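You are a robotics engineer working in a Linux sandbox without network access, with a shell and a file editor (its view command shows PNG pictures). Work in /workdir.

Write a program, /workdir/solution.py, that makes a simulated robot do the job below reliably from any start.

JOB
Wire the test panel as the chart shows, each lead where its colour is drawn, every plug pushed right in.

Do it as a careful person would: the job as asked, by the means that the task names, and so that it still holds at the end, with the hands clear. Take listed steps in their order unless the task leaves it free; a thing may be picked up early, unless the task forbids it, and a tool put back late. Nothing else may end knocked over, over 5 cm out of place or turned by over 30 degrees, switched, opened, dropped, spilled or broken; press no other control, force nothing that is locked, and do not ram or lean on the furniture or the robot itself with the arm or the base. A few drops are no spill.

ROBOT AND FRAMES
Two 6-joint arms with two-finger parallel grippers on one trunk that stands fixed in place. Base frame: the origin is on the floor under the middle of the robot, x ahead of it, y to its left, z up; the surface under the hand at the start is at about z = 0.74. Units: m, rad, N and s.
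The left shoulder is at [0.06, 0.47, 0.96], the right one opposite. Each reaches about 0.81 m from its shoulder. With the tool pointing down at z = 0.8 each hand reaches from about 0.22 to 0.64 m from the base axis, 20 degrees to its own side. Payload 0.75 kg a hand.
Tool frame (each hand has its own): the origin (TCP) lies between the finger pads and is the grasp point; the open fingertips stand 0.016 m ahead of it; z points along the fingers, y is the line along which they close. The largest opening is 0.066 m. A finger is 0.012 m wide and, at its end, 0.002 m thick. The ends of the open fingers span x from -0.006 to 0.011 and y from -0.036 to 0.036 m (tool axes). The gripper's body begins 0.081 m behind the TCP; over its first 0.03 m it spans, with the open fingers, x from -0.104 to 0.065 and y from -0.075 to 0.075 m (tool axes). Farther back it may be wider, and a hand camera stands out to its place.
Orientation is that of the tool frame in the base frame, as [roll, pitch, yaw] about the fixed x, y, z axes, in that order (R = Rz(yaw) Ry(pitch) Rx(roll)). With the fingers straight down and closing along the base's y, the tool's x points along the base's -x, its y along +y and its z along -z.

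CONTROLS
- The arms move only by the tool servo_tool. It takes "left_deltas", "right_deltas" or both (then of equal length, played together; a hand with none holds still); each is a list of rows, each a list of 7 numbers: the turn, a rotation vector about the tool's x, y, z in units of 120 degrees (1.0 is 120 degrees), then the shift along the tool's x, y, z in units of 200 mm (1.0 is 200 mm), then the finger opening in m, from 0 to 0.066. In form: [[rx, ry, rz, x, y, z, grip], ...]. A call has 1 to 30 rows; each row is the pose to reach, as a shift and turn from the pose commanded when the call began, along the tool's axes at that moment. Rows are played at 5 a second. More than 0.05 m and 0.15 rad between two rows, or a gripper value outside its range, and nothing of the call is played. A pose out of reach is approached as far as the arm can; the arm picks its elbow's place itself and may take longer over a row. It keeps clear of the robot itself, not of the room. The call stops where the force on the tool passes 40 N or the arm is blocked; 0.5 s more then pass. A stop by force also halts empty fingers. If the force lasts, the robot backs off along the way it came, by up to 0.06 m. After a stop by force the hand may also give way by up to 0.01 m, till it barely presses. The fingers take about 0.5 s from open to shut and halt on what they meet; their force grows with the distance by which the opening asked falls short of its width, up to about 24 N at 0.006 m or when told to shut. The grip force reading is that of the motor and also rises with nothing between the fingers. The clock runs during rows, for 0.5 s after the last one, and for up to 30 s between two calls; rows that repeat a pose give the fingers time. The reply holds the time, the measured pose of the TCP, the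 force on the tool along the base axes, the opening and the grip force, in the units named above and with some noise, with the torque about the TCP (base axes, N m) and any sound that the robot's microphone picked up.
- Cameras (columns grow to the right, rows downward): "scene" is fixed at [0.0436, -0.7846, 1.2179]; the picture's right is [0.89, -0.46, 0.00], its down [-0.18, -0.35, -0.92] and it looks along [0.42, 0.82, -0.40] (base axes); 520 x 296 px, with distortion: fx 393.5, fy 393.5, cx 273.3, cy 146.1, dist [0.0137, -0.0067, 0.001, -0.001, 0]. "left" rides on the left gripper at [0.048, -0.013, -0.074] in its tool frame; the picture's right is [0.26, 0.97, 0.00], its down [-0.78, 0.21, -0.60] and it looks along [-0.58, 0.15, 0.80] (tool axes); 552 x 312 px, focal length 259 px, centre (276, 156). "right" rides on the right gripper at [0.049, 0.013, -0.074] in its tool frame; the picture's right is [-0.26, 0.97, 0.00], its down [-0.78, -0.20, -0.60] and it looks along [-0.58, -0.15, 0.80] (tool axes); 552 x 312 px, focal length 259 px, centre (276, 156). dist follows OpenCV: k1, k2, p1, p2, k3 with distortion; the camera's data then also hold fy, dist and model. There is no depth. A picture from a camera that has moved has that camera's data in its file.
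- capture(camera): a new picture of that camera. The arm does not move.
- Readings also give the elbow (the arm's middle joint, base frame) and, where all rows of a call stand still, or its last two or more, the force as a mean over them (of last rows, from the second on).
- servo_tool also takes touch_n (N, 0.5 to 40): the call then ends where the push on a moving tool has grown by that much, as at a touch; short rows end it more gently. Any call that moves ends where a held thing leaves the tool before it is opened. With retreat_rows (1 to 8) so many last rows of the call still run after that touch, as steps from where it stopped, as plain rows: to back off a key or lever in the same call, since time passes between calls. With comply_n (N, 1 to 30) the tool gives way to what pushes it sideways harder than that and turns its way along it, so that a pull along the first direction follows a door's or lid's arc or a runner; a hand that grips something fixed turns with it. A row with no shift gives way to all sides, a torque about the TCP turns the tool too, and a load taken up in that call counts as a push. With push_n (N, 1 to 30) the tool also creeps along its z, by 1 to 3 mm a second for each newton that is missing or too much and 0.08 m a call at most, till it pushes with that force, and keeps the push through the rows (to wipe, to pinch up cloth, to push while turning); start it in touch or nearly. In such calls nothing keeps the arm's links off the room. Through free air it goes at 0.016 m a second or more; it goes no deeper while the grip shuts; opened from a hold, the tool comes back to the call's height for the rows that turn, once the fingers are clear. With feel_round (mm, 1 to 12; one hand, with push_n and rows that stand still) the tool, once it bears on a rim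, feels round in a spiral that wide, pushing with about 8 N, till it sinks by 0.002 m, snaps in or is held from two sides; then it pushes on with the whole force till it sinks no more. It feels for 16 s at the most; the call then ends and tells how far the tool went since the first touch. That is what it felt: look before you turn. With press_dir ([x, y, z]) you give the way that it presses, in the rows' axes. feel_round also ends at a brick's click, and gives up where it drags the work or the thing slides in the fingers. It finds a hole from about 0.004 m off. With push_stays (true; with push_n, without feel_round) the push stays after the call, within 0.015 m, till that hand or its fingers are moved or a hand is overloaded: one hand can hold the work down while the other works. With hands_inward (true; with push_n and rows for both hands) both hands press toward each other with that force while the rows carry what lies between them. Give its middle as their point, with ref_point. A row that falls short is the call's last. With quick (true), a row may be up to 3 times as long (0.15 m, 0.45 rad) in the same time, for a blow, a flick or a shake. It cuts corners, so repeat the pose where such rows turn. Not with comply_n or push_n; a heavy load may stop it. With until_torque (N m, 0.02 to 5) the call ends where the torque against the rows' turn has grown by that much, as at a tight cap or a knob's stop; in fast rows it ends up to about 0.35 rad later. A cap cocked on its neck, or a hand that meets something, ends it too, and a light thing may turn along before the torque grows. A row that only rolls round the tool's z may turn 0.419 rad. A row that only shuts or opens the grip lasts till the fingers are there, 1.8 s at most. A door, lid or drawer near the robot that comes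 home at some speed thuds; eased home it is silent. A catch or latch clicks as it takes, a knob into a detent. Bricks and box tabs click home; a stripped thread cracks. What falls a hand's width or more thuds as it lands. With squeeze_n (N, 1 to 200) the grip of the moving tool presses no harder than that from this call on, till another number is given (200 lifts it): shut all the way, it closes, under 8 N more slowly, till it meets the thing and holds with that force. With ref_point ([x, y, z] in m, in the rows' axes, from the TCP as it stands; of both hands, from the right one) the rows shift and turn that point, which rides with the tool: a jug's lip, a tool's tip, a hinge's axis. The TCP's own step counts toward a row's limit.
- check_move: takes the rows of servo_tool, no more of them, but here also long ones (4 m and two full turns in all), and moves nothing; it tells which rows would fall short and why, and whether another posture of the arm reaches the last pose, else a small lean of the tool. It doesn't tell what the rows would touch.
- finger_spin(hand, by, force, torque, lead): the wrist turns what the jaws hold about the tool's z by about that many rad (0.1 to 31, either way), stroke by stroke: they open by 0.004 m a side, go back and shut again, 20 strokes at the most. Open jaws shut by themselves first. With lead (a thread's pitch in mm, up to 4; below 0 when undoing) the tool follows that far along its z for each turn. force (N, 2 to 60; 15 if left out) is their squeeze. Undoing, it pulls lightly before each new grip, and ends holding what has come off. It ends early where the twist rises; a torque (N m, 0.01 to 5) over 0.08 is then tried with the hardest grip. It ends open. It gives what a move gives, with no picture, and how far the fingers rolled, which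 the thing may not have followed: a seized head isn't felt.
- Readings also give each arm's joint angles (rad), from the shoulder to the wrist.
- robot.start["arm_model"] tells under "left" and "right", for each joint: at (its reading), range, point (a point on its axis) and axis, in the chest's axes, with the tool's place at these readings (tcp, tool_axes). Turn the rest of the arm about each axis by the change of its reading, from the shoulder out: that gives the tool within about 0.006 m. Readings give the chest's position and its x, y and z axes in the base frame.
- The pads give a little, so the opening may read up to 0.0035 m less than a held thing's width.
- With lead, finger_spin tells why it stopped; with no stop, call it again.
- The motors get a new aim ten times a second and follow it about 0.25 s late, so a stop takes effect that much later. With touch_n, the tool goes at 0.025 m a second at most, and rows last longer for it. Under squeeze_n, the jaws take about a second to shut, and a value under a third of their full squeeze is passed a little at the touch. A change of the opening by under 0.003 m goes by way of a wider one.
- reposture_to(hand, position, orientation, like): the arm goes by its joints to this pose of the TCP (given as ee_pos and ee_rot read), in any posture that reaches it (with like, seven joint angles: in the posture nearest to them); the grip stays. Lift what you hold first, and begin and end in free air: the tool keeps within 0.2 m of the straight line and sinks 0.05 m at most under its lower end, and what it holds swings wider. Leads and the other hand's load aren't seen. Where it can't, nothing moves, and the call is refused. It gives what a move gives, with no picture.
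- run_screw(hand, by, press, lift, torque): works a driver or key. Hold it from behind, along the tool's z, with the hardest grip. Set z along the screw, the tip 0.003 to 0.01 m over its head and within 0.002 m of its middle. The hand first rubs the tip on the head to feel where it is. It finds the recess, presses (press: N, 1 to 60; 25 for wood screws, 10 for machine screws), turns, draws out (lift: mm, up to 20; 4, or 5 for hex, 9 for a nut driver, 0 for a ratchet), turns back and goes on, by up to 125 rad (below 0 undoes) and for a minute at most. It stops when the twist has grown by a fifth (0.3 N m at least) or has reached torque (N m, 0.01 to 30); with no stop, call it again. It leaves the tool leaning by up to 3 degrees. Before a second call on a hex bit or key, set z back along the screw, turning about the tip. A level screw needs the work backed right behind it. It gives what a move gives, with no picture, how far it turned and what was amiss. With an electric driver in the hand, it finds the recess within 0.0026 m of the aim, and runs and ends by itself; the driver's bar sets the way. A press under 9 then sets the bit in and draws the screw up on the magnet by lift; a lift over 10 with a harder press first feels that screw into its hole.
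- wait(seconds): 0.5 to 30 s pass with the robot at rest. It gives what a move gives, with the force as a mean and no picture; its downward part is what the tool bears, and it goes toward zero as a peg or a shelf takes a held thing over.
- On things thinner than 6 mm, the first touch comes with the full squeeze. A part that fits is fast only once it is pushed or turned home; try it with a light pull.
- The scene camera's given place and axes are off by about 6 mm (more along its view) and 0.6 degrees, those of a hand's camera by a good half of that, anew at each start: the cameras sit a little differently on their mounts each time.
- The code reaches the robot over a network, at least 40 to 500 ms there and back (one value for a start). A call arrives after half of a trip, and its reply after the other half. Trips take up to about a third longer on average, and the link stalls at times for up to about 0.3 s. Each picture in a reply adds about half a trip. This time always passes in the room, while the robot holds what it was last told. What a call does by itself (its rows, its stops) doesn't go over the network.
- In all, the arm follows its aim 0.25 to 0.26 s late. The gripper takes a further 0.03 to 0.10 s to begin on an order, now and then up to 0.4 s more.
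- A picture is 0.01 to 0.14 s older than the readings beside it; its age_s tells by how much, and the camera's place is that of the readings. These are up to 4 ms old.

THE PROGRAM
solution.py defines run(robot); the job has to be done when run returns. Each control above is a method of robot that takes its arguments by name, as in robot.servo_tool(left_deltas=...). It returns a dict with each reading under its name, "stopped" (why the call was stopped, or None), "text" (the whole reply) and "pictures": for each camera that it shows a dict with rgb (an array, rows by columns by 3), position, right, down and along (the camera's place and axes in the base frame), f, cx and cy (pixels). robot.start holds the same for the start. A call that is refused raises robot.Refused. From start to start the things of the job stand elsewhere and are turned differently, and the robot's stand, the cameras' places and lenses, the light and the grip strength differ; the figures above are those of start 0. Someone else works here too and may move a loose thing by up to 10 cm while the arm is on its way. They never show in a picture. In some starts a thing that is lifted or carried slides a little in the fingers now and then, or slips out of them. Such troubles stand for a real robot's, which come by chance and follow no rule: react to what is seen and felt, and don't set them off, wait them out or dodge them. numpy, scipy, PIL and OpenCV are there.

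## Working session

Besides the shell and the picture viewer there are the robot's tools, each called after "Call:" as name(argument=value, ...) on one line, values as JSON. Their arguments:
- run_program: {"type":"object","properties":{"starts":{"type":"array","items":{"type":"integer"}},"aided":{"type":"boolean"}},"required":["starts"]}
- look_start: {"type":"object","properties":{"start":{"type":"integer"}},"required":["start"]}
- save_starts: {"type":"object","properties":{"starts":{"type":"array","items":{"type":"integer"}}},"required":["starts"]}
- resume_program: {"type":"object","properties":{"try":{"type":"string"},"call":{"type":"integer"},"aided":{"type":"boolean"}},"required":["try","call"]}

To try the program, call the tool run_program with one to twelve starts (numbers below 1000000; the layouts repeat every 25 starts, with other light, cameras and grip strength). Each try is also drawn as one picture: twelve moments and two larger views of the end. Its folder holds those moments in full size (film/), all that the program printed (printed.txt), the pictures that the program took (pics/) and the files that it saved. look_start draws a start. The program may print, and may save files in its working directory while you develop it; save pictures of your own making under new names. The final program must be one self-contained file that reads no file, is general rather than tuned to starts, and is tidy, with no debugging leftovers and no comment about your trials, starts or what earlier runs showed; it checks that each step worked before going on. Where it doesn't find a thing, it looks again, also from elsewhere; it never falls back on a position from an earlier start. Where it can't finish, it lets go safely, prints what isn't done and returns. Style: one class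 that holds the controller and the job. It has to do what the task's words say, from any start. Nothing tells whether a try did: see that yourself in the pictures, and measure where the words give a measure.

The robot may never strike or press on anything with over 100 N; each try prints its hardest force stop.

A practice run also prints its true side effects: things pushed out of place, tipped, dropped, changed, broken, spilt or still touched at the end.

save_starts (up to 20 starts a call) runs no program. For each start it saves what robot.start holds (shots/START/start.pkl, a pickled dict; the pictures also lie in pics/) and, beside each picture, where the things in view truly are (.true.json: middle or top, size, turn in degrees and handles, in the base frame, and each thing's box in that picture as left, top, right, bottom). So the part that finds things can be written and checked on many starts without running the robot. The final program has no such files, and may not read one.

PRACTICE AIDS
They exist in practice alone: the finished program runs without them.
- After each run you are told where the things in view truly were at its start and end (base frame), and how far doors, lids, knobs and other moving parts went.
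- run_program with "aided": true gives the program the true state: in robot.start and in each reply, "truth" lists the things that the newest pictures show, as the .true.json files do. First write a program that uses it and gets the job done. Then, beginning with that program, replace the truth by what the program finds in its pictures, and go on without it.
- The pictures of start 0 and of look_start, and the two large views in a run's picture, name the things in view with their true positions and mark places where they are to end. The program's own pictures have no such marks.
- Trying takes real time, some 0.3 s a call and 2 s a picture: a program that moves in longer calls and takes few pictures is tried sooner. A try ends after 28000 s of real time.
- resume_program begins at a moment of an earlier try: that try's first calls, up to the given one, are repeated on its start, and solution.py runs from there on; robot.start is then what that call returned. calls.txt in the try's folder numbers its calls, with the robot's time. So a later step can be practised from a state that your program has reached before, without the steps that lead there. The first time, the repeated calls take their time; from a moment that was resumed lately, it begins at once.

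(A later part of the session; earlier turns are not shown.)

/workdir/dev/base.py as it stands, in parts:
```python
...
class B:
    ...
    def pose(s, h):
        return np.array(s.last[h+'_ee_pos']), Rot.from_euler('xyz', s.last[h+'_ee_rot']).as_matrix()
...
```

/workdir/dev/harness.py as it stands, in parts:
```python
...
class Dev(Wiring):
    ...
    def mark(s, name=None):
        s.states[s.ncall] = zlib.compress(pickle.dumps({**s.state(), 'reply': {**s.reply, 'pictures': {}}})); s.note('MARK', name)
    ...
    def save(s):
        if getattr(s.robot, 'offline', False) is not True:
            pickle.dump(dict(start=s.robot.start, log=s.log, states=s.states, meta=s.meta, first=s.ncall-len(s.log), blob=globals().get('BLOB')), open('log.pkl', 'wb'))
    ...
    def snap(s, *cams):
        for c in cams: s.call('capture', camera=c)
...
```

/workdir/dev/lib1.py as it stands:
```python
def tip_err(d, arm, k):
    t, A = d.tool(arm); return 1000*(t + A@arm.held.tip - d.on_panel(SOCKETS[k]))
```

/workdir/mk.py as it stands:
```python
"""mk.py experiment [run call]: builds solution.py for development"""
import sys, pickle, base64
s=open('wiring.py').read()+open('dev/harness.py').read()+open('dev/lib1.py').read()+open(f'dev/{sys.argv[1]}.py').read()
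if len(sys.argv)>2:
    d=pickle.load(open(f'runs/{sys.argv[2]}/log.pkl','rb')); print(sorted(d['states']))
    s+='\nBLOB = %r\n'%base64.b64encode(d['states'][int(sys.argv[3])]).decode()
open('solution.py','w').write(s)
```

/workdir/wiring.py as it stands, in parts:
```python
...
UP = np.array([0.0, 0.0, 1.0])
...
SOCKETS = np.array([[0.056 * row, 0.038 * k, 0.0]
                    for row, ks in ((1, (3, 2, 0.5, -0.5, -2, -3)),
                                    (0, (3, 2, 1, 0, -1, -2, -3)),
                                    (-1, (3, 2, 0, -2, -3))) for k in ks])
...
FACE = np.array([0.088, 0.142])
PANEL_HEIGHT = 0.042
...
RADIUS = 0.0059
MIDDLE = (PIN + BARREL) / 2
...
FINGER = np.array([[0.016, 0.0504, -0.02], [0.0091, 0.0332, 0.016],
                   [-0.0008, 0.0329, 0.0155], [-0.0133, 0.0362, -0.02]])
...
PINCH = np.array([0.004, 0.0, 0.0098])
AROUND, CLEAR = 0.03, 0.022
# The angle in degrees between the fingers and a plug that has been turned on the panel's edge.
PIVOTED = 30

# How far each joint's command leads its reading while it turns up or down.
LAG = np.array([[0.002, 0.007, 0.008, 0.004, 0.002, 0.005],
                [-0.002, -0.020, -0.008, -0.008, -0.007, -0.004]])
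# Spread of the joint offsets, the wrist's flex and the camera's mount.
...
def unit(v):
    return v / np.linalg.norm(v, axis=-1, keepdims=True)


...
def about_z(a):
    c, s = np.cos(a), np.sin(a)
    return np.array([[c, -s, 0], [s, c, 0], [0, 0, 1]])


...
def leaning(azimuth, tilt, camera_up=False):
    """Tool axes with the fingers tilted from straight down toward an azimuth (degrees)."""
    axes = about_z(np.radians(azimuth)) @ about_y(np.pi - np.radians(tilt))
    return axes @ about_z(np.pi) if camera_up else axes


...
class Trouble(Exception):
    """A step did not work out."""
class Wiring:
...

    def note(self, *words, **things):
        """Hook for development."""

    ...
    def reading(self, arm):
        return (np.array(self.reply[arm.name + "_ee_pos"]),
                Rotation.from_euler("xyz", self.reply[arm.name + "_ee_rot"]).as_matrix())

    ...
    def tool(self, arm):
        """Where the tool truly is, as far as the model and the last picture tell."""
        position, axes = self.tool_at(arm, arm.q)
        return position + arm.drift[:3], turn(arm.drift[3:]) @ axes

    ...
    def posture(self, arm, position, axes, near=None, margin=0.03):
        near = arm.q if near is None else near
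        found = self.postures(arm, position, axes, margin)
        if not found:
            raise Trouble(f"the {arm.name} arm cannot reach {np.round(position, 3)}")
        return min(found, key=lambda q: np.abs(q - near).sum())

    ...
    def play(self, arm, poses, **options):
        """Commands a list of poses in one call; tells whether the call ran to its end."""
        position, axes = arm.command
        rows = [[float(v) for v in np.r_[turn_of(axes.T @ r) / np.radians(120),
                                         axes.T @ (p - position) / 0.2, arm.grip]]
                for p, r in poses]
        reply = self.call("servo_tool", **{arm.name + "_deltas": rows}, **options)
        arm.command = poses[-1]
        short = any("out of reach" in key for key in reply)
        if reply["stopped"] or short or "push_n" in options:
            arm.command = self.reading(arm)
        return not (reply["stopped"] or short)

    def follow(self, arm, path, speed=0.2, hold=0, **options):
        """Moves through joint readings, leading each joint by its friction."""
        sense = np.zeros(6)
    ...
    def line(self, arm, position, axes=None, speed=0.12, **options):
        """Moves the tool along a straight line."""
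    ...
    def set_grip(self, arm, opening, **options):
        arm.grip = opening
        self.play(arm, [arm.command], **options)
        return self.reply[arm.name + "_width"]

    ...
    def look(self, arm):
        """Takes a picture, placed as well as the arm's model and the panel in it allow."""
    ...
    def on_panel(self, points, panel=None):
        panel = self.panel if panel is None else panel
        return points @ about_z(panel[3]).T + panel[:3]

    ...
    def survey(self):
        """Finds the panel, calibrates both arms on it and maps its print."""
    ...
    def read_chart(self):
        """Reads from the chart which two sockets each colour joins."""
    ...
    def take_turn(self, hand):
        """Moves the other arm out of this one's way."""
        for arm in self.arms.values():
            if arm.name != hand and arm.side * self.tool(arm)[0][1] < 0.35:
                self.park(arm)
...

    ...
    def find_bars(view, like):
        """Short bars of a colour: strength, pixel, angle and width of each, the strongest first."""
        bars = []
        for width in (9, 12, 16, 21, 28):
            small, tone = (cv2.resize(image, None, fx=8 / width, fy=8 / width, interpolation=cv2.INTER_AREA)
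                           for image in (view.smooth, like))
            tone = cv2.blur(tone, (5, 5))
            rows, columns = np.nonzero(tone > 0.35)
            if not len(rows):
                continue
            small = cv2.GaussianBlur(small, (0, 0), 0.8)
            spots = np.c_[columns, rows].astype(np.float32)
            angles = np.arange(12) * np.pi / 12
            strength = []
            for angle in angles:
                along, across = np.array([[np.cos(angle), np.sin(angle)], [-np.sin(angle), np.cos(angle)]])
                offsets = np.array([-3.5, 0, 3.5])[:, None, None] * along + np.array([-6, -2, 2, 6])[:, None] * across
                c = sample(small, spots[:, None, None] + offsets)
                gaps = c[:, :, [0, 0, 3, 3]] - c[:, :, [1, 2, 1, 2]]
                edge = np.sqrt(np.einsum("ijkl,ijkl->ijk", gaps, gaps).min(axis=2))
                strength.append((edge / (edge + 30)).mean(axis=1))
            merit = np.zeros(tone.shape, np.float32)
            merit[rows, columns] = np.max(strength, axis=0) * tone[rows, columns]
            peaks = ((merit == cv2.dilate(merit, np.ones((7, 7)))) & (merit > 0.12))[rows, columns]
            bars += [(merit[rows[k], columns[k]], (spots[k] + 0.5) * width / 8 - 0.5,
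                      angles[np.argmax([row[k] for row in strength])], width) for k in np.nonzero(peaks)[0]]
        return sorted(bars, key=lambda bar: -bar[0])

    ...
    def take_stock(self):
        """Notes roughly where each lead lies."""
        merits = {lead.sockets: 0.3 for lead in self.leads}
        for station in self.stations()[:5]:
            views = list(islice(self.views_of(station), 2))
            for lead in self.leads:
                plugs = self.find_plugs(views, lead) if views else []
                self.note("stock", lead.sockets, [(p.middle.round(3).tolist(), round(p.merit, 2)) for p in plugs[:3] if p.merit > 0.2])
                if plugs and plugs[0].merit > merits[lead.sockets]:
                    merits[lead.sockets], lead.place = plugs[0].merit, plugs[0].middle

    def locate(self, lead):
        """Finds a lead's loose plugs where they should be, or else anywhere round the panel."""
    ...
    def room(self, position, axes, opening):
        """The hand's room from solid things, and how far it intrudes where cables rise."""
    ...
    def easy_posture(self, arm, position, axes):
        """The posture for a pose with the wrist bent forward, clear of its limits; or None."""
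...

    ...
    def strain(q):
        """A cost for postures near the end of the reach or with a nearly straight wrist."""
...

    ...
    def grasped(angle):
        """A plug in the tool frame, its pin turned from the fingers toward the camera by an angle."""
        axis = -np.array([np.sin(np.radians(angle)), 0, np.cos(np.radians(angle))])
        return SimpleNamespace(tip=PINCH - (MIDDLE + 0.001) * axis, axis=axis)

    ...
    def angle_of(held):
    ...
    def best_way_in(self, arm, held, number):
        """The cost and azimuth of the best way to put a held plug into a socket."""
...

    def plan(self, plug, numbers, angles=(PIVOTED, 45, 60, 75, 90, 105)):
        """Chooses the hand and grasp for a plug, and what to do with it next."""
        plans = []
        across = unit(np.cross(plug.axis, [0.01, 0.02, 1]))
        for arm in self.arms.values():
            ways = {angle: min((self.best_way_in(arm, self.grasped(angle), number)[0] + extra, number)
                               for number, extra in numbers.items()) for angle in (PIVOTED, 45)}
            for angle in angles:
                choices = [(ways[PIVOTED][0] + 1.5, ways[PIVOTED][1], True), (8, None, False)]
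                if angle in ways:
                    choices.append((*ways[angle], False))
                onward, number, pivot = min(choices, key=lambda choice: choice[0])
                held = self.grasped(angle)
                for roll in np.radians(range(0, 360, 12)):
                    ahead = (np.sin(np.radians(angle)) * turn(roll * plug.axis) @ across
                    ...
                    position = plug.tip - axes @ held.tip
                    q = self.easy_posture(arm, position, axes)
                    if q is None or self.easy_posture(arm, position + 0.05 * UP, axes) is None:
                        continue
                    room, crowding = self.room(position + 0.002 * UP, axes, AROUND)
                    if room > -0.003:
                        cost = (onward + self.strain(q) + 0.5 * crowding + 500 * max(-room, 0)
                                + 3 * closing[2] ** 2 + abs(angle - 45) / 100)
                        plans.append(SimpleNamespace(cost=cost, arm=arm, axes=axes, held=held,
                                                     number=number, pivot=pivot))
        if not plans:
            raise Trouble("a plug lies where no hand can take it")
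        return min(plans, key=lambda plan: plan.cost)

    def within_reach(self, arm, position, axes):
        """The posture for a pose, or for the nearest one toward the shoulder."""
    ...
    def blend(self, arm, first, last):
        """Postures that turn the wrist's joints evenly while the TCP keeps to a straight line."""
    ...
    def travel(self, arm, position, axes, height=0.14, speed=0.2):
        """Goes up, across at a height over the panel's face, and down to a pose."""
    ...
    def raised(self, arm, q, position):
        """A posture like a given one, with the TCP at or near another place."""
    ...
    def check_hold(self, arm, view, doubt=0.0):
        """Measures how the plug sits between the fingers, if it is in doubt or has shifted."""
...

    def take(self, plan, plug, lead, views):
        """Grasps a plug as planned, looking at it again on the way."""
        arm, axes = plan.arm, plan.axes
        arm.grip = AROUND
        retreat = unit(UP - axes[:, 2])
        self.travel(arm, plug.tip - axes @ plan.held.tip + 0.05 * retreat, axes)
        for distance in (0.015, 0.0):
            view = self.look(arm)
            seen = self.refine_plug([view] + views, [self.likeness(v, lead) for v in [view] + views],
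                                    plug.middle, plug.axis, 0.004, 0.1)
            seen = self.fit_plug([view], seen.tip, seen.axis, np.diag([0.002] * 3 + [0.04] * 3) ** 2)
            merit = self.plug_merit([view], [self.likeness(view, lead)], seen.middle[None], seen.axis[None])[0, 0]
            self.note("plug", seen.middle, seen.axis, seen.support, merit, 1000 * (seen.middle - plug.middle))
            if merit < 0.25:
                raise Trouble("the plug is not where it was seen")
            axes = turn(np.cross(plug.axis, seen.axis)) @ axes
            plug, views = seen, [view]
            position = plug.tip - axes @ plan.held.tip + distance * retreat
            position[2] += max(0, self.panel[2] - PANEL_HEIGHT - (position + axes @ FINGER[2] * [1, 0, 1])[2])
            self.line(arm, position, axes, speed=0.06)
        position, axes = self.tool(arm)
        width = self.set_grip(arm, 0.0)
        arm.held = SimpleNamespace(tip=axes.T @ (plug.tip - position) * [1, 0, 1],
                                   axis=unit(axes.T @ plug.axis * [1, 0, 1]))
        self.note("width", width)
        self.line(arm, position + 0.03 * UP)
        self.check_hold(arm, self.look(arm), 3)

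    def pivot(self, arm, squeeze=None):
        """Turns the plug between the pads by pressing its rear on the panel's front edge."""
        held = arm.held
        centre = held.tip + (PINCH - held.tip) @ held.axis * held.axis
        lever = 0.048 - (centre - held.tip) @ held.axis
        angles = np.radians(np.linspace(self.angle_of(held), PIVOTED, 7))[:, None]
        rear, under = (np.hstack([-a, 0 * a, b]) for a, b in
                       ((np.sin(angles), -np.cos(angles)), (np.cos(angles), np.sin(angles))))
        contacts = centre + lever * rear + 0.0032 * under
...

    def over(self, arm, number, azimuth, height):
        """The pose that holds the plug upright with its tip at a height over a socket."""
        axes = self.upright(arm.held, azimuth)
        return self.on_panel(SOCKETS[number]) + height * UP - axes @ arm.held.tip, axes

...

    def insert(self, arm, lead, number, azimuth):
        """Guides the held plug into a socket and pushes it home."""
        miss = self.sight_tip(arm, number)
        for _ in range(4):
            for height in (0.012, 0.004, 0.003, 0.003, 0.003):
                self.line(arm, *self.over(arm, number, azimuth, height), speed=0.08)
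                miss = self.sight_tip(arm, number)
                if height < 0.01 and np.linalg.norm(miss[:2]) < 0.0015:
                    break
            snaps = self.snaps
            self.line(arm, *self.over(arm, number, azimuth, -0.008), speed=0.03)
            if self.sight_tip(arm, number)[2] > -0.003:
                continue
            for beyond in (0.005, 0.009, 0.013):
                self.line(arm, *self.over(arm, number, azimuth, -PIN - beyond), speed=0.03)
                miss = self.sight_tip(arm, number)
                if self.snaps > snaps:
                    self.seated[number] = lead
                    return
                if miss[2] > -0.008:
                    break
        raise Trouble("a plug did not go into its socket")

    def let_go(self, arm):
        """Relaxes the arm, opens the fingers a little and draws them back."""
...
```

```bash
cd /workdir && ls runs/023_start0 && python - <<'E'
s=open('wiring.py').read()
s=s.replace('''# The angle in degrees between the fingers and a plug that has been turned on the panel's edge.
PIVOTED = 30
''','''# The angle in degrees between the fingers and a plug that has been turned on the panel's edge.
PIVOTED = 45
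# The height over the mat at which a lead held by one plug hangs free, and the lane before the panel.
HANGING = 0.36
LANE = -FACE[0] - 0.06
''')
s=s.replace("return SimpleNamespace(tip=PINCH - (MIDDLE + 0.001) * axis, axis=axis)","return SimpleNamespace(tip=PINCH - MIDDLE * axis, axis=axis)")
s=s.replace("def plan(self, plug, numbers, angles=(PIVOTED, 45, 60, 75, 90, 105)):","def plan(self, plug, numbers):").replace("for angle in angles:\n                choices","for angle in (35, 45, 52, 65, 78, 90, 105):\n                choices")
s=s.replace("for angle in (PIVOTED, 45)}","for angle in (35, 45, 52)}")
s=s.replace('''                        plans.append(SimpleNamespace(cost=cost, arm=arm, axes=axes, held=held,
                                                     number=number, pivot=pivot))
        if not plans:
            raise Trouble("a plug lies where no hand can take it")
        return min(plans, key=lambda plan: plan.cost)
''','''                        plans.append(SimpleNamespace(cost=cost, arm=arm, axes=axes, held=held,
                                                     plug=plug, number=number, pivot=pivot))
        return min(plans, key=lambda plan: plan.cost, default=SimpleNamespace(cost=np.inf))
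''')
s=s.replace('''    def take(self, plan, plug, lead, views):
        """Grasps a plug as planned, looking at it again on the way."""
        arm, axes = plan.arm, plan.axes
''','''    def take(self, plan, lead, views):
        """Grasps a plug as planned, looking at it again on the way."""
        arm, axes, plug = self.take_turn(plan.arm.name), plan.axes, plan.plug
''')
a=s.index('    def pivot(self'); b=s.index('    def over(self')
s=s[:a]+'''    def carry(self, arm, position, axes, landing):
        """Lifts a lead clear by one plug and trails the other onto the mat on the way to a pose."""
        here, now = self.tool(arm)
        outward = here - self.panel[:3]
        here = here + 0.07 * unit(outward * [0.2, 1, 0]) * (abs(outward[1]) > FACE[1])
        level = self.panel[2] - PANEL_HEIGHT + HANGING
        corner = self.on_panel(np.array([LANE, outward[1], 0]))
        stops = [arm.q, self.raised(arm, arm.q, np.r_[here[:2], self.panel[2] + 0.1])]
        for place, height in ((here, level), (corner, level), (landing, level), (landing, level - 0.07)):
            stops.append(self.within_reach(arm, np.r_[place[:2], height], axes))
        stops += [self.within_reach(arm, position + 0.05 * UP, axes), self.posture(arm, position, axes, stops[-1])]
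        self.follow(arm, sum((self.blend(arm, a, b) for a, b in zip(stops, stops[1:])), []), 0.15)

    def pivot(self, arm):
        """Turns the plug between the pads by wiping its rear down over the panel's front edge."""
        held = arm.held
        centre = held.tip + (PINCH - held.tip) @ held.axis * held.axis
        axes = about_z(self.panel[3]) @ leaning(0, 24)
        here, spots = self.tool(arm)[0], []

        def beside(y, x, z):
            return self.on_panel(np.array([x - FACE[0], y, z])) - axes @ centre

        for y in np.arange(-0.12, 0.121, 0.01):
            q = self.easy_posture(arm, beside(y, 0, 0), axes)
            if q is not None:
                crowding = self.room(beside(y, -0.01, 0), axes, CLEAR)[1]
                spots.append((self.strain(q) + crowding + 8 * np.linalg.norm(beside(y, 0, 0) - here), y))
        if not spots:
            raise Trouble("the panel's edge is out of reach")
        y = min(spots)[1]
        self.travel(arm, beside(y, -0.011, 0.025), axes, 0.05)
        self.check_hold(arm, self.look(arm))
        self.set_grip(arm, 0.0, squeeze_n=6)
        path = [self.posture(arm, beside(y, x / 1000, z / 1000), axes) for x, z in
                ((-10, 14), (-9, 6), (-9, 2), (-8, -1), (-7, -4), (-5.5, -6), (-4, -8), (-1, -10), (2, -10))]
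        self.follow(arm, path, hold=2)
        self.set_grip(arm, 0.0, squeeze_n=200)
        axis = self.grasped(min(PIVOTED + 2, self.angle_of(held))).axis
        arm.held = SimpleNamespace(tip=centre - np.linalg.norm(centre - held.tip) * axis, axis=axis)
        self.follow(arm, [self.posture(arm, beside(y, x, z), axes) for x, z in ((-0.02, -0.005), (-0.02, 0.05))])
        self.check_hold(arm, self.look(arm), 12)

    def set_down(self, arm, lead, numbers):
        """Lays the held plug in front of the panel, where it can best be taken again."""
        tilt = np.clip(90 - self.angle_of(arm.held), 0, 45)
        lowest = np.array([arm.held.tip, FINGER[1] * [1, 0, 1], FINGER[2] * [1, 0, 1]])
        middle = arm.held.tip + MIDDLE * arm.held.axis
        ways = []
        for y in np.clip(np.array([-0.04, 0.04]) - self.panel[1], -FACE[1], FACE[1]):
            for azimuth in range(-150, 151, 30):
                axes = leaning(azimuth, tilt, True)
                spot = self.on_panel(np.array([LANE, y, RADIUS - PANEL_HEIGHT]))
                position = spot - axes @ middle
                position[2] = spot[2] - RADIUS + 0.002 - (lowest @ axes[2]).min()
                q = self.easy_posture(arm, position, axes)
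                if q is not None and self.room(position, axes, AROUND)[0] > -0.002:
                    axis = -about_z(np.radians(azimuth))[:, 0]
                    plug = SimpleNamespace(tip=spot - MIDDLE * axis, axis=axis)
                    ways.append((self.strain(q) + min(self.plan(plug, numbers).cost, 20), position, axes, spot))
        if not ways:
            raise Trouble("there is no place to lay a plug down")
        _, position, axes, lead.place = min(ways, key=lambda way: way[0])
        if len(numbers) == 2:
            self.carry(arm, position + 0.03 * UP, axes, lead.place + [0, 0.13 * arm.side, 0])
        else:
            self.travel(arm, position + 0.03 * UP, axes, 0.08)
        self.look(arm)
        self.line(arm, position, axes, speed=0.05)
        self.let_go(arm)

'''+s[b:]
s=s.replace("def insert(self, arm, lead, number, azimuth):","def insert(self, arm, lead, number, azimuth):")
s+='''
    # ------------------------------------------------------------------------ job

    def place_plug(self, lead, free):
        """Takes a loose plug of a lead to one of its free sockets, or nearer to the other hand."""
        numbers = {number: 3 * (SOCKETS[number, 0] < SOCKETS[free, 0].max()) for number in free}
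        plugs, views = self.locate(lead)
        plan = min((self.plan(plug, numbers) for plug in plugs), key=lambda plan: plan.cost)
        if plan.cost == np.inf:
            raise Trouble("a plug lies where no hand can take it")
        arm, number = plan.arm, plan.number
        self.note("plan", lead.sockets, arm.name, plan.cost, self.angle_of(plan.held), number, plan.pivot, plan.axes[:, 2])
        self.take(plan, lead, views)
        if number is None:
            return self.set_down(arm, lead, numbers)
        if plan.pivot:
            self.pivot(arm)
        azimuth = self.best_way_in(arm, arm.held, number)[1]
        if azimuth is None:
            raise Trouble("the plug sits badly between the fingers")
        self.note("way in", number, azimuth)
        if len(free) == 2:
            lead.place = self.on_panel(np.array([LANE, SOCKETS[free, 1].mean(), RADIUS - PANEL_HEIGHT]))
            self.carry(arm, *self.over(arm, number, azimuth, 0.045), lead.place)
            lead.place += [0.03, 0, 0.01]
        else:
            self.travel(arm, *self.over(arm, number, azimuth, 0.045), 0.1)
        self.insert(arm, lead, number, azimuth)
        self.let_go(arm)

    def recover(self, lead, free):
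        """Lays down what a hand still holds, and lifts the hands clear."""
        for arm in self.arms.values():
            try:
                if arm.held and self.reply[arm.name + "_width"] > 0.007:
                    self.line(arm, self.tool(arm)[0] + 0.04 * UP)
                    self.set_down(arm, lead, dict.fromkeys(free, 0))
            except Trouble as trouble:
                print(trouble)
            if arm.grip < CLEAR:
                self.set_grip(arm, AROUND, squeeze_n=200)
            arm.held = None

    def connect(self, lead, attempts):
        """Seats both plugs of a lead, starting over after a mishap."""
        for _ in range(attempts):
            free = [number for number in lead.sockets if number not in self.seated]
            if not free:
                return
            try:
                self.place_plug(lead, free)
            except Trouble as trouble:
                self.note("TROUBLE", trouble)
                self.recover(lead, free)
            self.mark(lead.sockets)

    def order(self, lead):
        """Sorts leads from the far row to the near one and from the sides inward, those in the lane first."""
        x, y = max((x, abs(y)) for x, y, _ in SOCKETS[list(lead.sockets)])
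        return -x, -y, 1 if lead.place is None else abs(lead.place[1] - self.panel[1])
'''
s=s.replace('''        short = any("out of reach" in key for key in reply)
        if reply["stopped"] or short or "push_n" in options:
            arm.command = self.reading(arm)
        return not (reply["stopped"] or short)
''','''        short = any("out of reach" in key for key in reply)
        if reply["stopped"] or short or "push_n" in options:
            arm.command = self.reading(arm)
        if reply["stopped"] and "push_n" not in options:
            raise Trouble(f"the {arm.name} arm was stopped: {reply['stopped']}")
        return not short
''')
s=s.replace("round(p.merit, 2)","float(round(p.merit, 2))")
open('wiring.py','w').write(s)
E
cat > dev/job.py <<'E'
def experiment(d):
    if d.panel is None:
        d.survey(); d.read_chart(); d.take_stock(); d.leads.sort(key=d.order)
        d.note('PLACES', [(l.sockets, None if l.place is None else l.place.round(3).tolist()) for l in d.leads]); d.mark('stock')
    for lead in d.leads:
        d.connect(lead, 6); d.snap('scene'); d.save()
    for a in d.arms.values():
        p, R = d.tool(a); d.travel(a, np.array([0.3, 0.38*a.side, 1.0]), leaning(0, 0))
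    print('SEATED', sorted(d.seated))
E
sed -i 's/    def note(self, \*words, \*\*things):/    def mark(self, name):\n        """Hook for development."""\n\n    def note(self, *words, **things):/' wiring.py
python mk.py job
```

```text
calls.txt
film
film.png
log.pkl
pics
printed.txt
solution.py
```

Call:
run_program(starts=[0,7,21])

```text
start 0: the program ran to its end; ended at 3022 s after 1799 calls; force stops 10, the hardest at 52 N; side effects: yellow lead a on the floor; yellow lead b on the floor; green lead a on the floor; green lead b on the floor; blue lead a is still touched; blue lead is still touched; picture: runs/024_start0/film.png
truly, at the start (base frame, m): red test lead middle [0.37, -0.336, 0.754]; red test plug middle [0.35, -0.24, 0.757], turned -97.0 degrees; red test plug middle [0.39, -0.24, 0.757], turned -86.0 degrees; orange test lead middle [0.45, 0.276, 0.754]; orange test plug middle [0.43, 0.18, 0.757], turned -96.0 degrees; orange test plug middle [0.47, 0.18, 0.757], turned -84.0 degrees; yellow test lead middle [0.292, -0.066, 0.754]; yellow test plug middle [0.272, 0.03, 0.757], turned -72.0 degrees; yellow test plug middle [0.312, 0.03, 0.757], turned -106.0 degrees; black test lead middle [0.53, -0.336, 0.754]; black test plug middle [0.51, -0.24, 0.757], turned -106.0 degrees; black test plug middle [0.55, -0.24, 0.757], turned -57.0 degrees; pink test lead middle [0.29, 0.276, 0.754]; pink test plug middle [0.27, 0.18, 0.757], turned -116.0 degrees; pink test plug middle [0.31, 0.18, 0.757], turned -57.0 degrees; blue test lead middle [0.53, 0.276, 0.754]
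truly, at the end (base frame, m): red test lead middle [0.197, -0.072, 0.612]; red test plug middle [0.229, -0.093, 0.751], turned -100.0 degrees; red test plug middle [0.224, -0.061, 0.465], turned -61.0 degrees; orange test lead middle [0.397, -0.027, 0.801]; orange test plug middle [0.333, -0.053, 0.759], turned -163.0 degrees; orange test plug middle [0.483, -0.049, 0.803], turned -16.0 degrees; black test lead middle [0.415, 0.034, 0.799]; black test plug middle [0.334, -0.023, 0.759], turned 6.0 degrees; black test plug middle [0.483, 0.084, 0.803], turned -157.0 degrees; pink test lead middle [0.217, -0.001, 0.743]; pink test plug middle [0.318, 0.04, 0.757], turned -50.0 degrees; pink test plug middle [0.247, 0.003, 0.752], turned -155.0 degrees; blue test plug middle [0.129, -0.04, 0.147], turned 9.0 degrees; green test lead middle [0.274, -0.059, 0.023]; green test plug middle [0.28, -0.167, 0.006], turned 11.0 degrees; white test lead middle [0.427, -0.021, 0.827]
reach, approached as far as the arm can: row 15 (row 15: the arm would meet the robot's body; short by 0.025 m and 0.0 rad) | stops so far: 10, the hardest at 52 N
1779  2979  4540 fix right 5 7 [3.2 -1.4 0.6] [-0.0919 -0.3235 -0.3573] 0.503
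1779  2979  4540 plug [0.305 -0.0654 0.7566] [-0.7999 0.5749 -0.1721] [0.4413] 0.8091 [1.6 -0.9 -1]
1780  2981  4543 REPLY right hand out of reach, approached as far as the arm can: row 1 (row 1: the arm would meet the robot's body; short by 0.019 m and 0.017 rad) | stops so far: 10, the hardest at 52 N
1781  2981  4544 fix right 5 7 [3.1 -1.3 0.6] [-0.0942 -0.3205 -0.3499] 0.4992
1781  2981  4544 plug [0.3061 -0.0655 0.7533] [-0.8389 0.5443 0.005] [0.4049] 0.8253 [1.1 -0.1 -3.3]
1782  2983  4548 REPLY right hand out of reach, approached as far as the arm can: row 3 (row 3: the arm would meet the robot's body; short by 0.01 m and 0.017 rad) | stops so far: 10, the hardest at 52 N
1783  2984  4550 REPLY stops so far: 10, the hardest at 52 N
1783  2984  4550 width 0.0002
1784  2985  4552 REPLY stops so far: 10, the hardest at 52 N
1785  2985  4553 fix right 7 9 [2.9 -1.6 0.9] [-0.0726 -0.3741 -0.3322] 0.53
1785  2985  4553 TROUBLE the plug is not between the fingers
1786  2988  4556 REPLY stops so far: 10, the hardest at 52 N
1786  2988  4556 MARK (9, 15)
1787  2991  4561 REPLY stops so far: 10, the hardest at 52 N
1788  2991  4562 fix right 17 17 [3.8 -0.1 -0] [0.0332 -0.4258 -0.2101] 0.2034
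1789  2994  4567 REPLY stops so far: 10, the hardest at 52 N
1790  2994  4568 fix right 23 25 [4.8 -1.4 -0.1] [0.4322 -0.0085 -0.7332] 0.2379
1790  2994  4569 found [([0.305, -0.063, 0.756], [-0.82, 0.57, -0.11], [0.65, 0.71]), ([0.332, -0.053, 0.761], [-0.23, -0.95, 0.21], [0.57, 0.76])]
1790  2994  4571 plan (9, 15) right 0.8054 35 9 False [0.2142 0.6451 -0.7334]
1791  3003  4584 REPLY stops so far: 10, the hardest at 52 N
1792  3008  4593 REPLY stops so far: 10, the hardest at 52 N
1793  3008  4595 plug [0.332 -0.0493 0.7578] [-0.2068 -0.9504 0.2323] [0.2752] 0.5265 [-0.3 3.9 -3.6]
1794  3011  4601 REPLY stops so far: 10, the hardest at 52 N
1795  3011  4603 plug [0.3328 -0.0435 0.7568] [-0.1568 -0.9244 0.3477] [0.2694] 0.221 [0.7 5.7 -1.1]
1795  3011  4603 TROUBLE the plug is not where it was seen
1795  3011  4603 MARK (9, 15)
1797  3014  4615 REPLY stops so far: 10, the hardest at 52 N
1798  3020  4627 REPLY stops so far: 10, the hardest at 52 N
1799  3022  4631 REPLY stops so far: 10, the hardest at 52 N
SEATED [0, 3, 11, 14]

start 7: the program ran to its end; ended at 3830 s after 2212 calls; force stops 8, the hardest at 51 N; side effects: orange lead is still touched; purple lead is still touched; picture: runs/024_start7/film.png
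truly, at the start (base frame, m): red test lead middle [0.37, -0.336, 0.754]; red test plug middle [0.35, -0.24, 0.757], turned -97.0 degrees; red test plug middle [0.39, -0.24, 0.757], turned -86.0 degrees; orange test lead middle [0.45, 0.276, 0.754]; orange test plug middle [0.43, 0.18, 0.757], turned -96.0 degrees; orange test plug middle [0.47, 0.18, 0.757], turned -84.0 degrees; yellow test lead middle [0.292, -0.066, 0.754]; yellow test plug middle [0.272, 0.03, 0.757], turned -72.0 degrees; yellow test plug middle [0.312, 0.03, 0.757], turned -106.0 degrees; black test lead middle [0.53, -0.336, 0.754]; black test plug middle [0.51, -0.24, 0.757], turned -106.0 degrees; black test plug middle [0.55, -0.24, 0.757], turned -57.0 degrees; pink test lead middle [0.29, 0.276, 0.754]; pink test plug middle [0.27, 0.18, 0.757], turned -116.0 degrees; pink test plug middle [0.31, 0.18, 0.757], turned -57.0 degrees; blue test lead middle [0.53, 0.276, 0.754]
truly, at the end (base frame, m): red test lead middle [0.255, 0.051, 0.76]; red test plug middle [0.307, 0.134, 0.757], turned 144.0 degrees; red test plug middle [0.313, 0.017, 0.757], turned -6.0 degrees; orange test lead middle [0.206, 0.024, 0.79]; orange test plug middle [0.274, 0.114, 0.759], turned -38.0 degrees; orange test plug middle [0.243, 0.038, 0.749], turned -77.0 degrees; yellow test lead middle [0.275, -0.105, 0.755]; yellow test plug middle [0.241, -0.091, 0.746], turned -159.0 degrees; yellow test plug middle [0.192, -0.194, 0.733], turned 8.0 degrees; black test lead middle [0.246, -0.031, 0.75]; black test plug middle [0.306, 0.084, 0.758], turned 0.0 degrees; black test plug middle [0.228, -0.035, 0.746], turned 53.0 degrees; pink test lead middle [0.428, -0.049, 0.804]; pink test plug middle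 [0.316, -0.012, 0.768], turned -149.0 degrees; pink test plug middle [0.497, -0.048, 0.799], turned -133.0 degrees; blue test lead middle [0.253, -0.014, 0.773]
by 0.023 m and 0.017 rad) | stops so far: 8, the hardest at 51 N
2187  3775  7484 plug [0.2798 -0.0411 0.7715] [-0.9896 -0.1291 0.0633] [0.6039] 0.8969 [0.1085 -0.1473 -0.4276]
2188  3777  7487 REPLY left hand out of reach, approached as far as the arm can: row 1 (row 1: the arm would meet the robot's body; short by 0.02 m and 0.017 rad) | stops so far: 8, the hardest at 51 N
2189  3778  7489 REPLY stops so far: 8, the hardest at 51 N
2189  3778  7489 width 0
2190  3779  7492 REPLY stops so far: 8, the hardest at 51 N
2191  3779  7493 TROUBLE the plug is not between the fingers
2192  3781  7495 REPLY stops so far: 8, the hardest at 51 N
2192  3781  7495 MARK (9, 15)
2193  3787  7505 REPLY stops so far: 8, the hardest at 51 N
2194  3791  7513 REPLY stops so far: 8, the hardest at 51 N
2196  3795  7520 REPLY stops so far: 8, the hardest at 51 N
2197  3795  7523 found [([0.28, -0.041, 0.772], [-0.98, -0.12, 0.15], [0.83, 0.87]), ([0.276, 0.038, 0.768], [-0.78, -0.24, 0.58], [0.55, 0.4])]
2197  3795  7524 plan (9, 15) left 0.3844 45 9 False [0.5792 0.1299 -0.8048]
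2198  3801  7533 REPLY stops so far: 8, the hardest at 51 N
2199  3807  7544 REPLY stops so far: 8, the hardest at 51 N
2200  3810  7550 REPLY left hand out of reach, approached as far as the arm can: row 14 (row 14: the arm would meet the robot's body; short by 0.007 m and 0.0 rad) | stops so far: 8, the hardest at 51 N
2201  3810  7551 plug [0.2798 -0.0413 0.7726] [-0.9743 -0.116 0.193] [0.5732] 0.8947 [0.0897 -0.7478 0.0804]
2202  3812  7554 REPLY left hand out of reach, approached as far as the arm can: row 1 (row 1: the arm would meet the robot's body; short by 0.02 m and 0.017 rad) | stops so far: 8, the hardest at 51 N
2203  3812  7555 plug [0.2825 -0.041 0.7674] [-0.986 -0.1196 0.1162] [0.4421] 0.8893 [2.7 0.3 -5.2]
2204  3814  7558 REPLY left hand out of reach, approached as far as the arm can: row 1 (row 1: the arm would meet the robot's body; short by 0.019 m and 0.017 rad) | stops so far: 8, the hardest at 51 N
2205  3815  7560 REPLY stops so far: 8, the hardest at 51 N
2205  3815  7560 width 0
2206  3816  7563 REPLY stops so far: 8, the hardest at 51 N
2207  3816  7564 TROUBLE the plug is not between the fingers
2208  3818  7566 REPLY stops so far: 8, the hardest at 51 N
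2208  3818  7567 MARK (9, 15)
2210  3825  7580 REPLY stops so far: 8, the hardest at 51 N
2211  3828  7586 REPLY stops so far: 8, the hardest at 51 N
2212  3830  7588 REPLY stops so far: 8, the hardest at 51 N
SEATED []

start 21: the program ran to its end; ended at 3316 s after 1869 calls; force stops 2, the hardest at 40 N; side effects: black lead a on the floor; black lead b on the floor; pink lead a on the floor; pink lead b on the floor; picture: runs/024_start21/film.png
truly, at the start (base frame, m): red test lead middle [0.42, -0.236, 0.754]; red test plug middle [0.4, -0.14, 0.757], turned -97.0 degrees; red test plug middle [0.44, -0.14, 0.757], turned -86.0 degrees; orange test lead middle [0.5, 0.376, 0.754]; orange test plug middle [0.48, 0.28, 0.757], turned -96.0 degrees; orange test plug middle [0.52, 0.28, 0.757], turned -84.0 degrees; yellow test lead middle [0.342, 0.034, 0.754]; yellow test plug middle [0.322, 0.13, 0.757], turned -72.0 degrees; yellow test plug middle [0.362, 0.13, 0.757], turned -106.0 degrees; black test lead middle [0.58, -0.236, 0.754]; black test plug middle [0.56, -0.14, 0.757], turned -106.0 degrees; black test plug middle [0.6, -0.14, 0.757], turned -57.0 degrees; pink test lead middle [0.34, 0.376, 0.754]; pink test plug middle [0.32, 0.28, 0.757], turned -116.0 degrees; pink test plug middle [0.36, 0.28, 0.757], turned -57.0 degrees; blue test lead middle [0.58, 0.376, 0.754]
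truly, at the end (base frame, m): red test lead middle [0.596, 0.136, 0.856]; red test plug middle [0.547, 0.15, 0.803], turned -18.0 degrees; red test plug middle [0.548, 0.093, 0.803], turned -88.0 degrees; orange test lead middle [0.48, 0.017, 0.812]; orange test plug middle [0.405, -0.035, 0.798], turned -76.0 degrees; orange test plug middle [0.55, -0.002, 0.804], turned -3.0 degrees; yellow test lead middle [0.337, 0.029, 0.757]; yellow test plug middle [0.291, -0.051, 0.746], turned -157.0 degrees; yellow test plug middle [0.262, 0.102, 0.746], turned 133.0 degrees; blue test lead middle [0.46, 0.056, 0.826]; blue test plug middle [0.492, 0.111, 0.804], turned -17.0 degrees; blue test plug middle [0.439, -0.042, 0.805], turned 25.0 degrees; green test lead middle [0.56, -0.202, 0.773]; green test plug middle [0.557, -0.219, 0.759], turned 91.0 degrees; green test plug middle [0.478, -0.124, 0.757], turned 51.0 degrees; white test lead middle [0.277, 0.069, 0.749]
2  3271  4228 REPLY stops so far: 2, the hardest at 40 N
1843  3271  4229 hold [28 0.4 21.9] 62.95 [0.4677] was [30.1 0.6 19.3] 69.57 4.916
1843  3271  4229 tip [3.4 0.2 -0] False [-2.5, -0.5, 5.8]
1844  3273  4232 REPLY stops so far: 2, the hardest at 40 N
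1845  3273  4233 hold [27.8 0.3 22.9] 63.79 [0.4322] was [28 0.4 21.9] 62.95 1.451
1845  3273  4233 tip [3.1 0.9 0.6] False [-1.3, -3.1, 0.4]
1846  3275  4235 REPLY stops so far: 2, the hardest at 40 N
1847  3275  4237 fix right 8 9 [-0.3772 0.8734 0.8521] [-0.0027 -0.0185 -0.399] 0.2498
1847  3275  4237 hold [28.6 0.4 21.8] 64.01 [0.4347] was [28 0.4 21.9] 62.95 1.691
1847  3275  4237 tip [0 -2.2 4.6] True [5.4, 10.4, -6.9]
1848  3276  4239 REPLY stops so far: 2, the hardest at 40 N
1849  3276  4240 fix right 5 5 [-0.925 0.8544 1.111] [-0.0578 0.0436 -0.2597] 0.1682
1849  3276  4240 hold [29.1 0.5 20.8] 66.63 [0.433] was [28 0.4 21.9] 62.95 2.795
1849  3276  4240 tip [0.1 -1.8 0.2] True [-4.9, -9.1, 5.3]
1850  3278  4242 REPLY stops so far: 2, the hardest at 40 N
1851  3278  4244 hold [28.7 0.5 21.4] 66.45 [0.4343] was [29.1 0.5 20.8] 66.63 1.012
1851  3278  4244 tip [3.4 -1 1.1] False [1.1, 0.5, 3.1]
1852  3280  4247 REPLY stops so far: 2, the hardest at 40 N
1853  3280  4248 hold [28.6 0.4 21.8] 67.05 [0.4724] was [29.1 0.5 20.8] 66.63 1.041
1853  3280  4248 tip [1.6 -0.8 2.2] False [5.4, 10.8, -5.9]
1854  3281  4250 REPLY stops so far: 2, the hardest at 40 N
1855  3281  4251 hold [28.8 0.5 21.3] 66.54 [0.4222] was [29.1 0.5 20.8] 66.63 0.8017
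1855  3281  4251 tip [1.1 -2 1] False [3.5, 8.3, -6.1]
1856  3283  4254 REPLY stops so far: 2, the hardest at 40 N
1857  3283  4255 hold [28.4 0.2 21.8] 64.9 [0.5065] was [29.1 0.5 20.8] 66.63 1.675
1857  3283  4255 tip [4 2.5 -0.3] False [-6.7, -14.0, 12.7]
1857  3283  4255 TROUBLE a plug did not go into its socket
1858  3285  4259 REPLY stops so far: 2, the hardest at 40 N
1859  3296  4276 REPLY stops so far: 2, the hardest at 40 N
1860  3299  4282 REPLY stops so far: 2, the hardest at 40 N
1862  3301  4287 REPLY stops so far: 2, the hardest at 40 N
1863  3302  4289 REPLY stops so far: 2, the hardest at 40 N
1864  3304  4292 REPLY stops so far: 2, the hardest at 40 N
1865  3305  4294 REPLY stops so far: 2, the hardest at 40 N
1865  3305  4294 MARK (9, 15)
1867  3308  4297 REPLY stops so far: 2, the hardest at 40 N
1868  3313  4300 REPLY stops so far: 2, the hardest at 40 N
1869  3316  4301 REPLY stops so far: 2, the hardest at 40 N
SEATED [1, 2, 4, 8, 9, 17]
```

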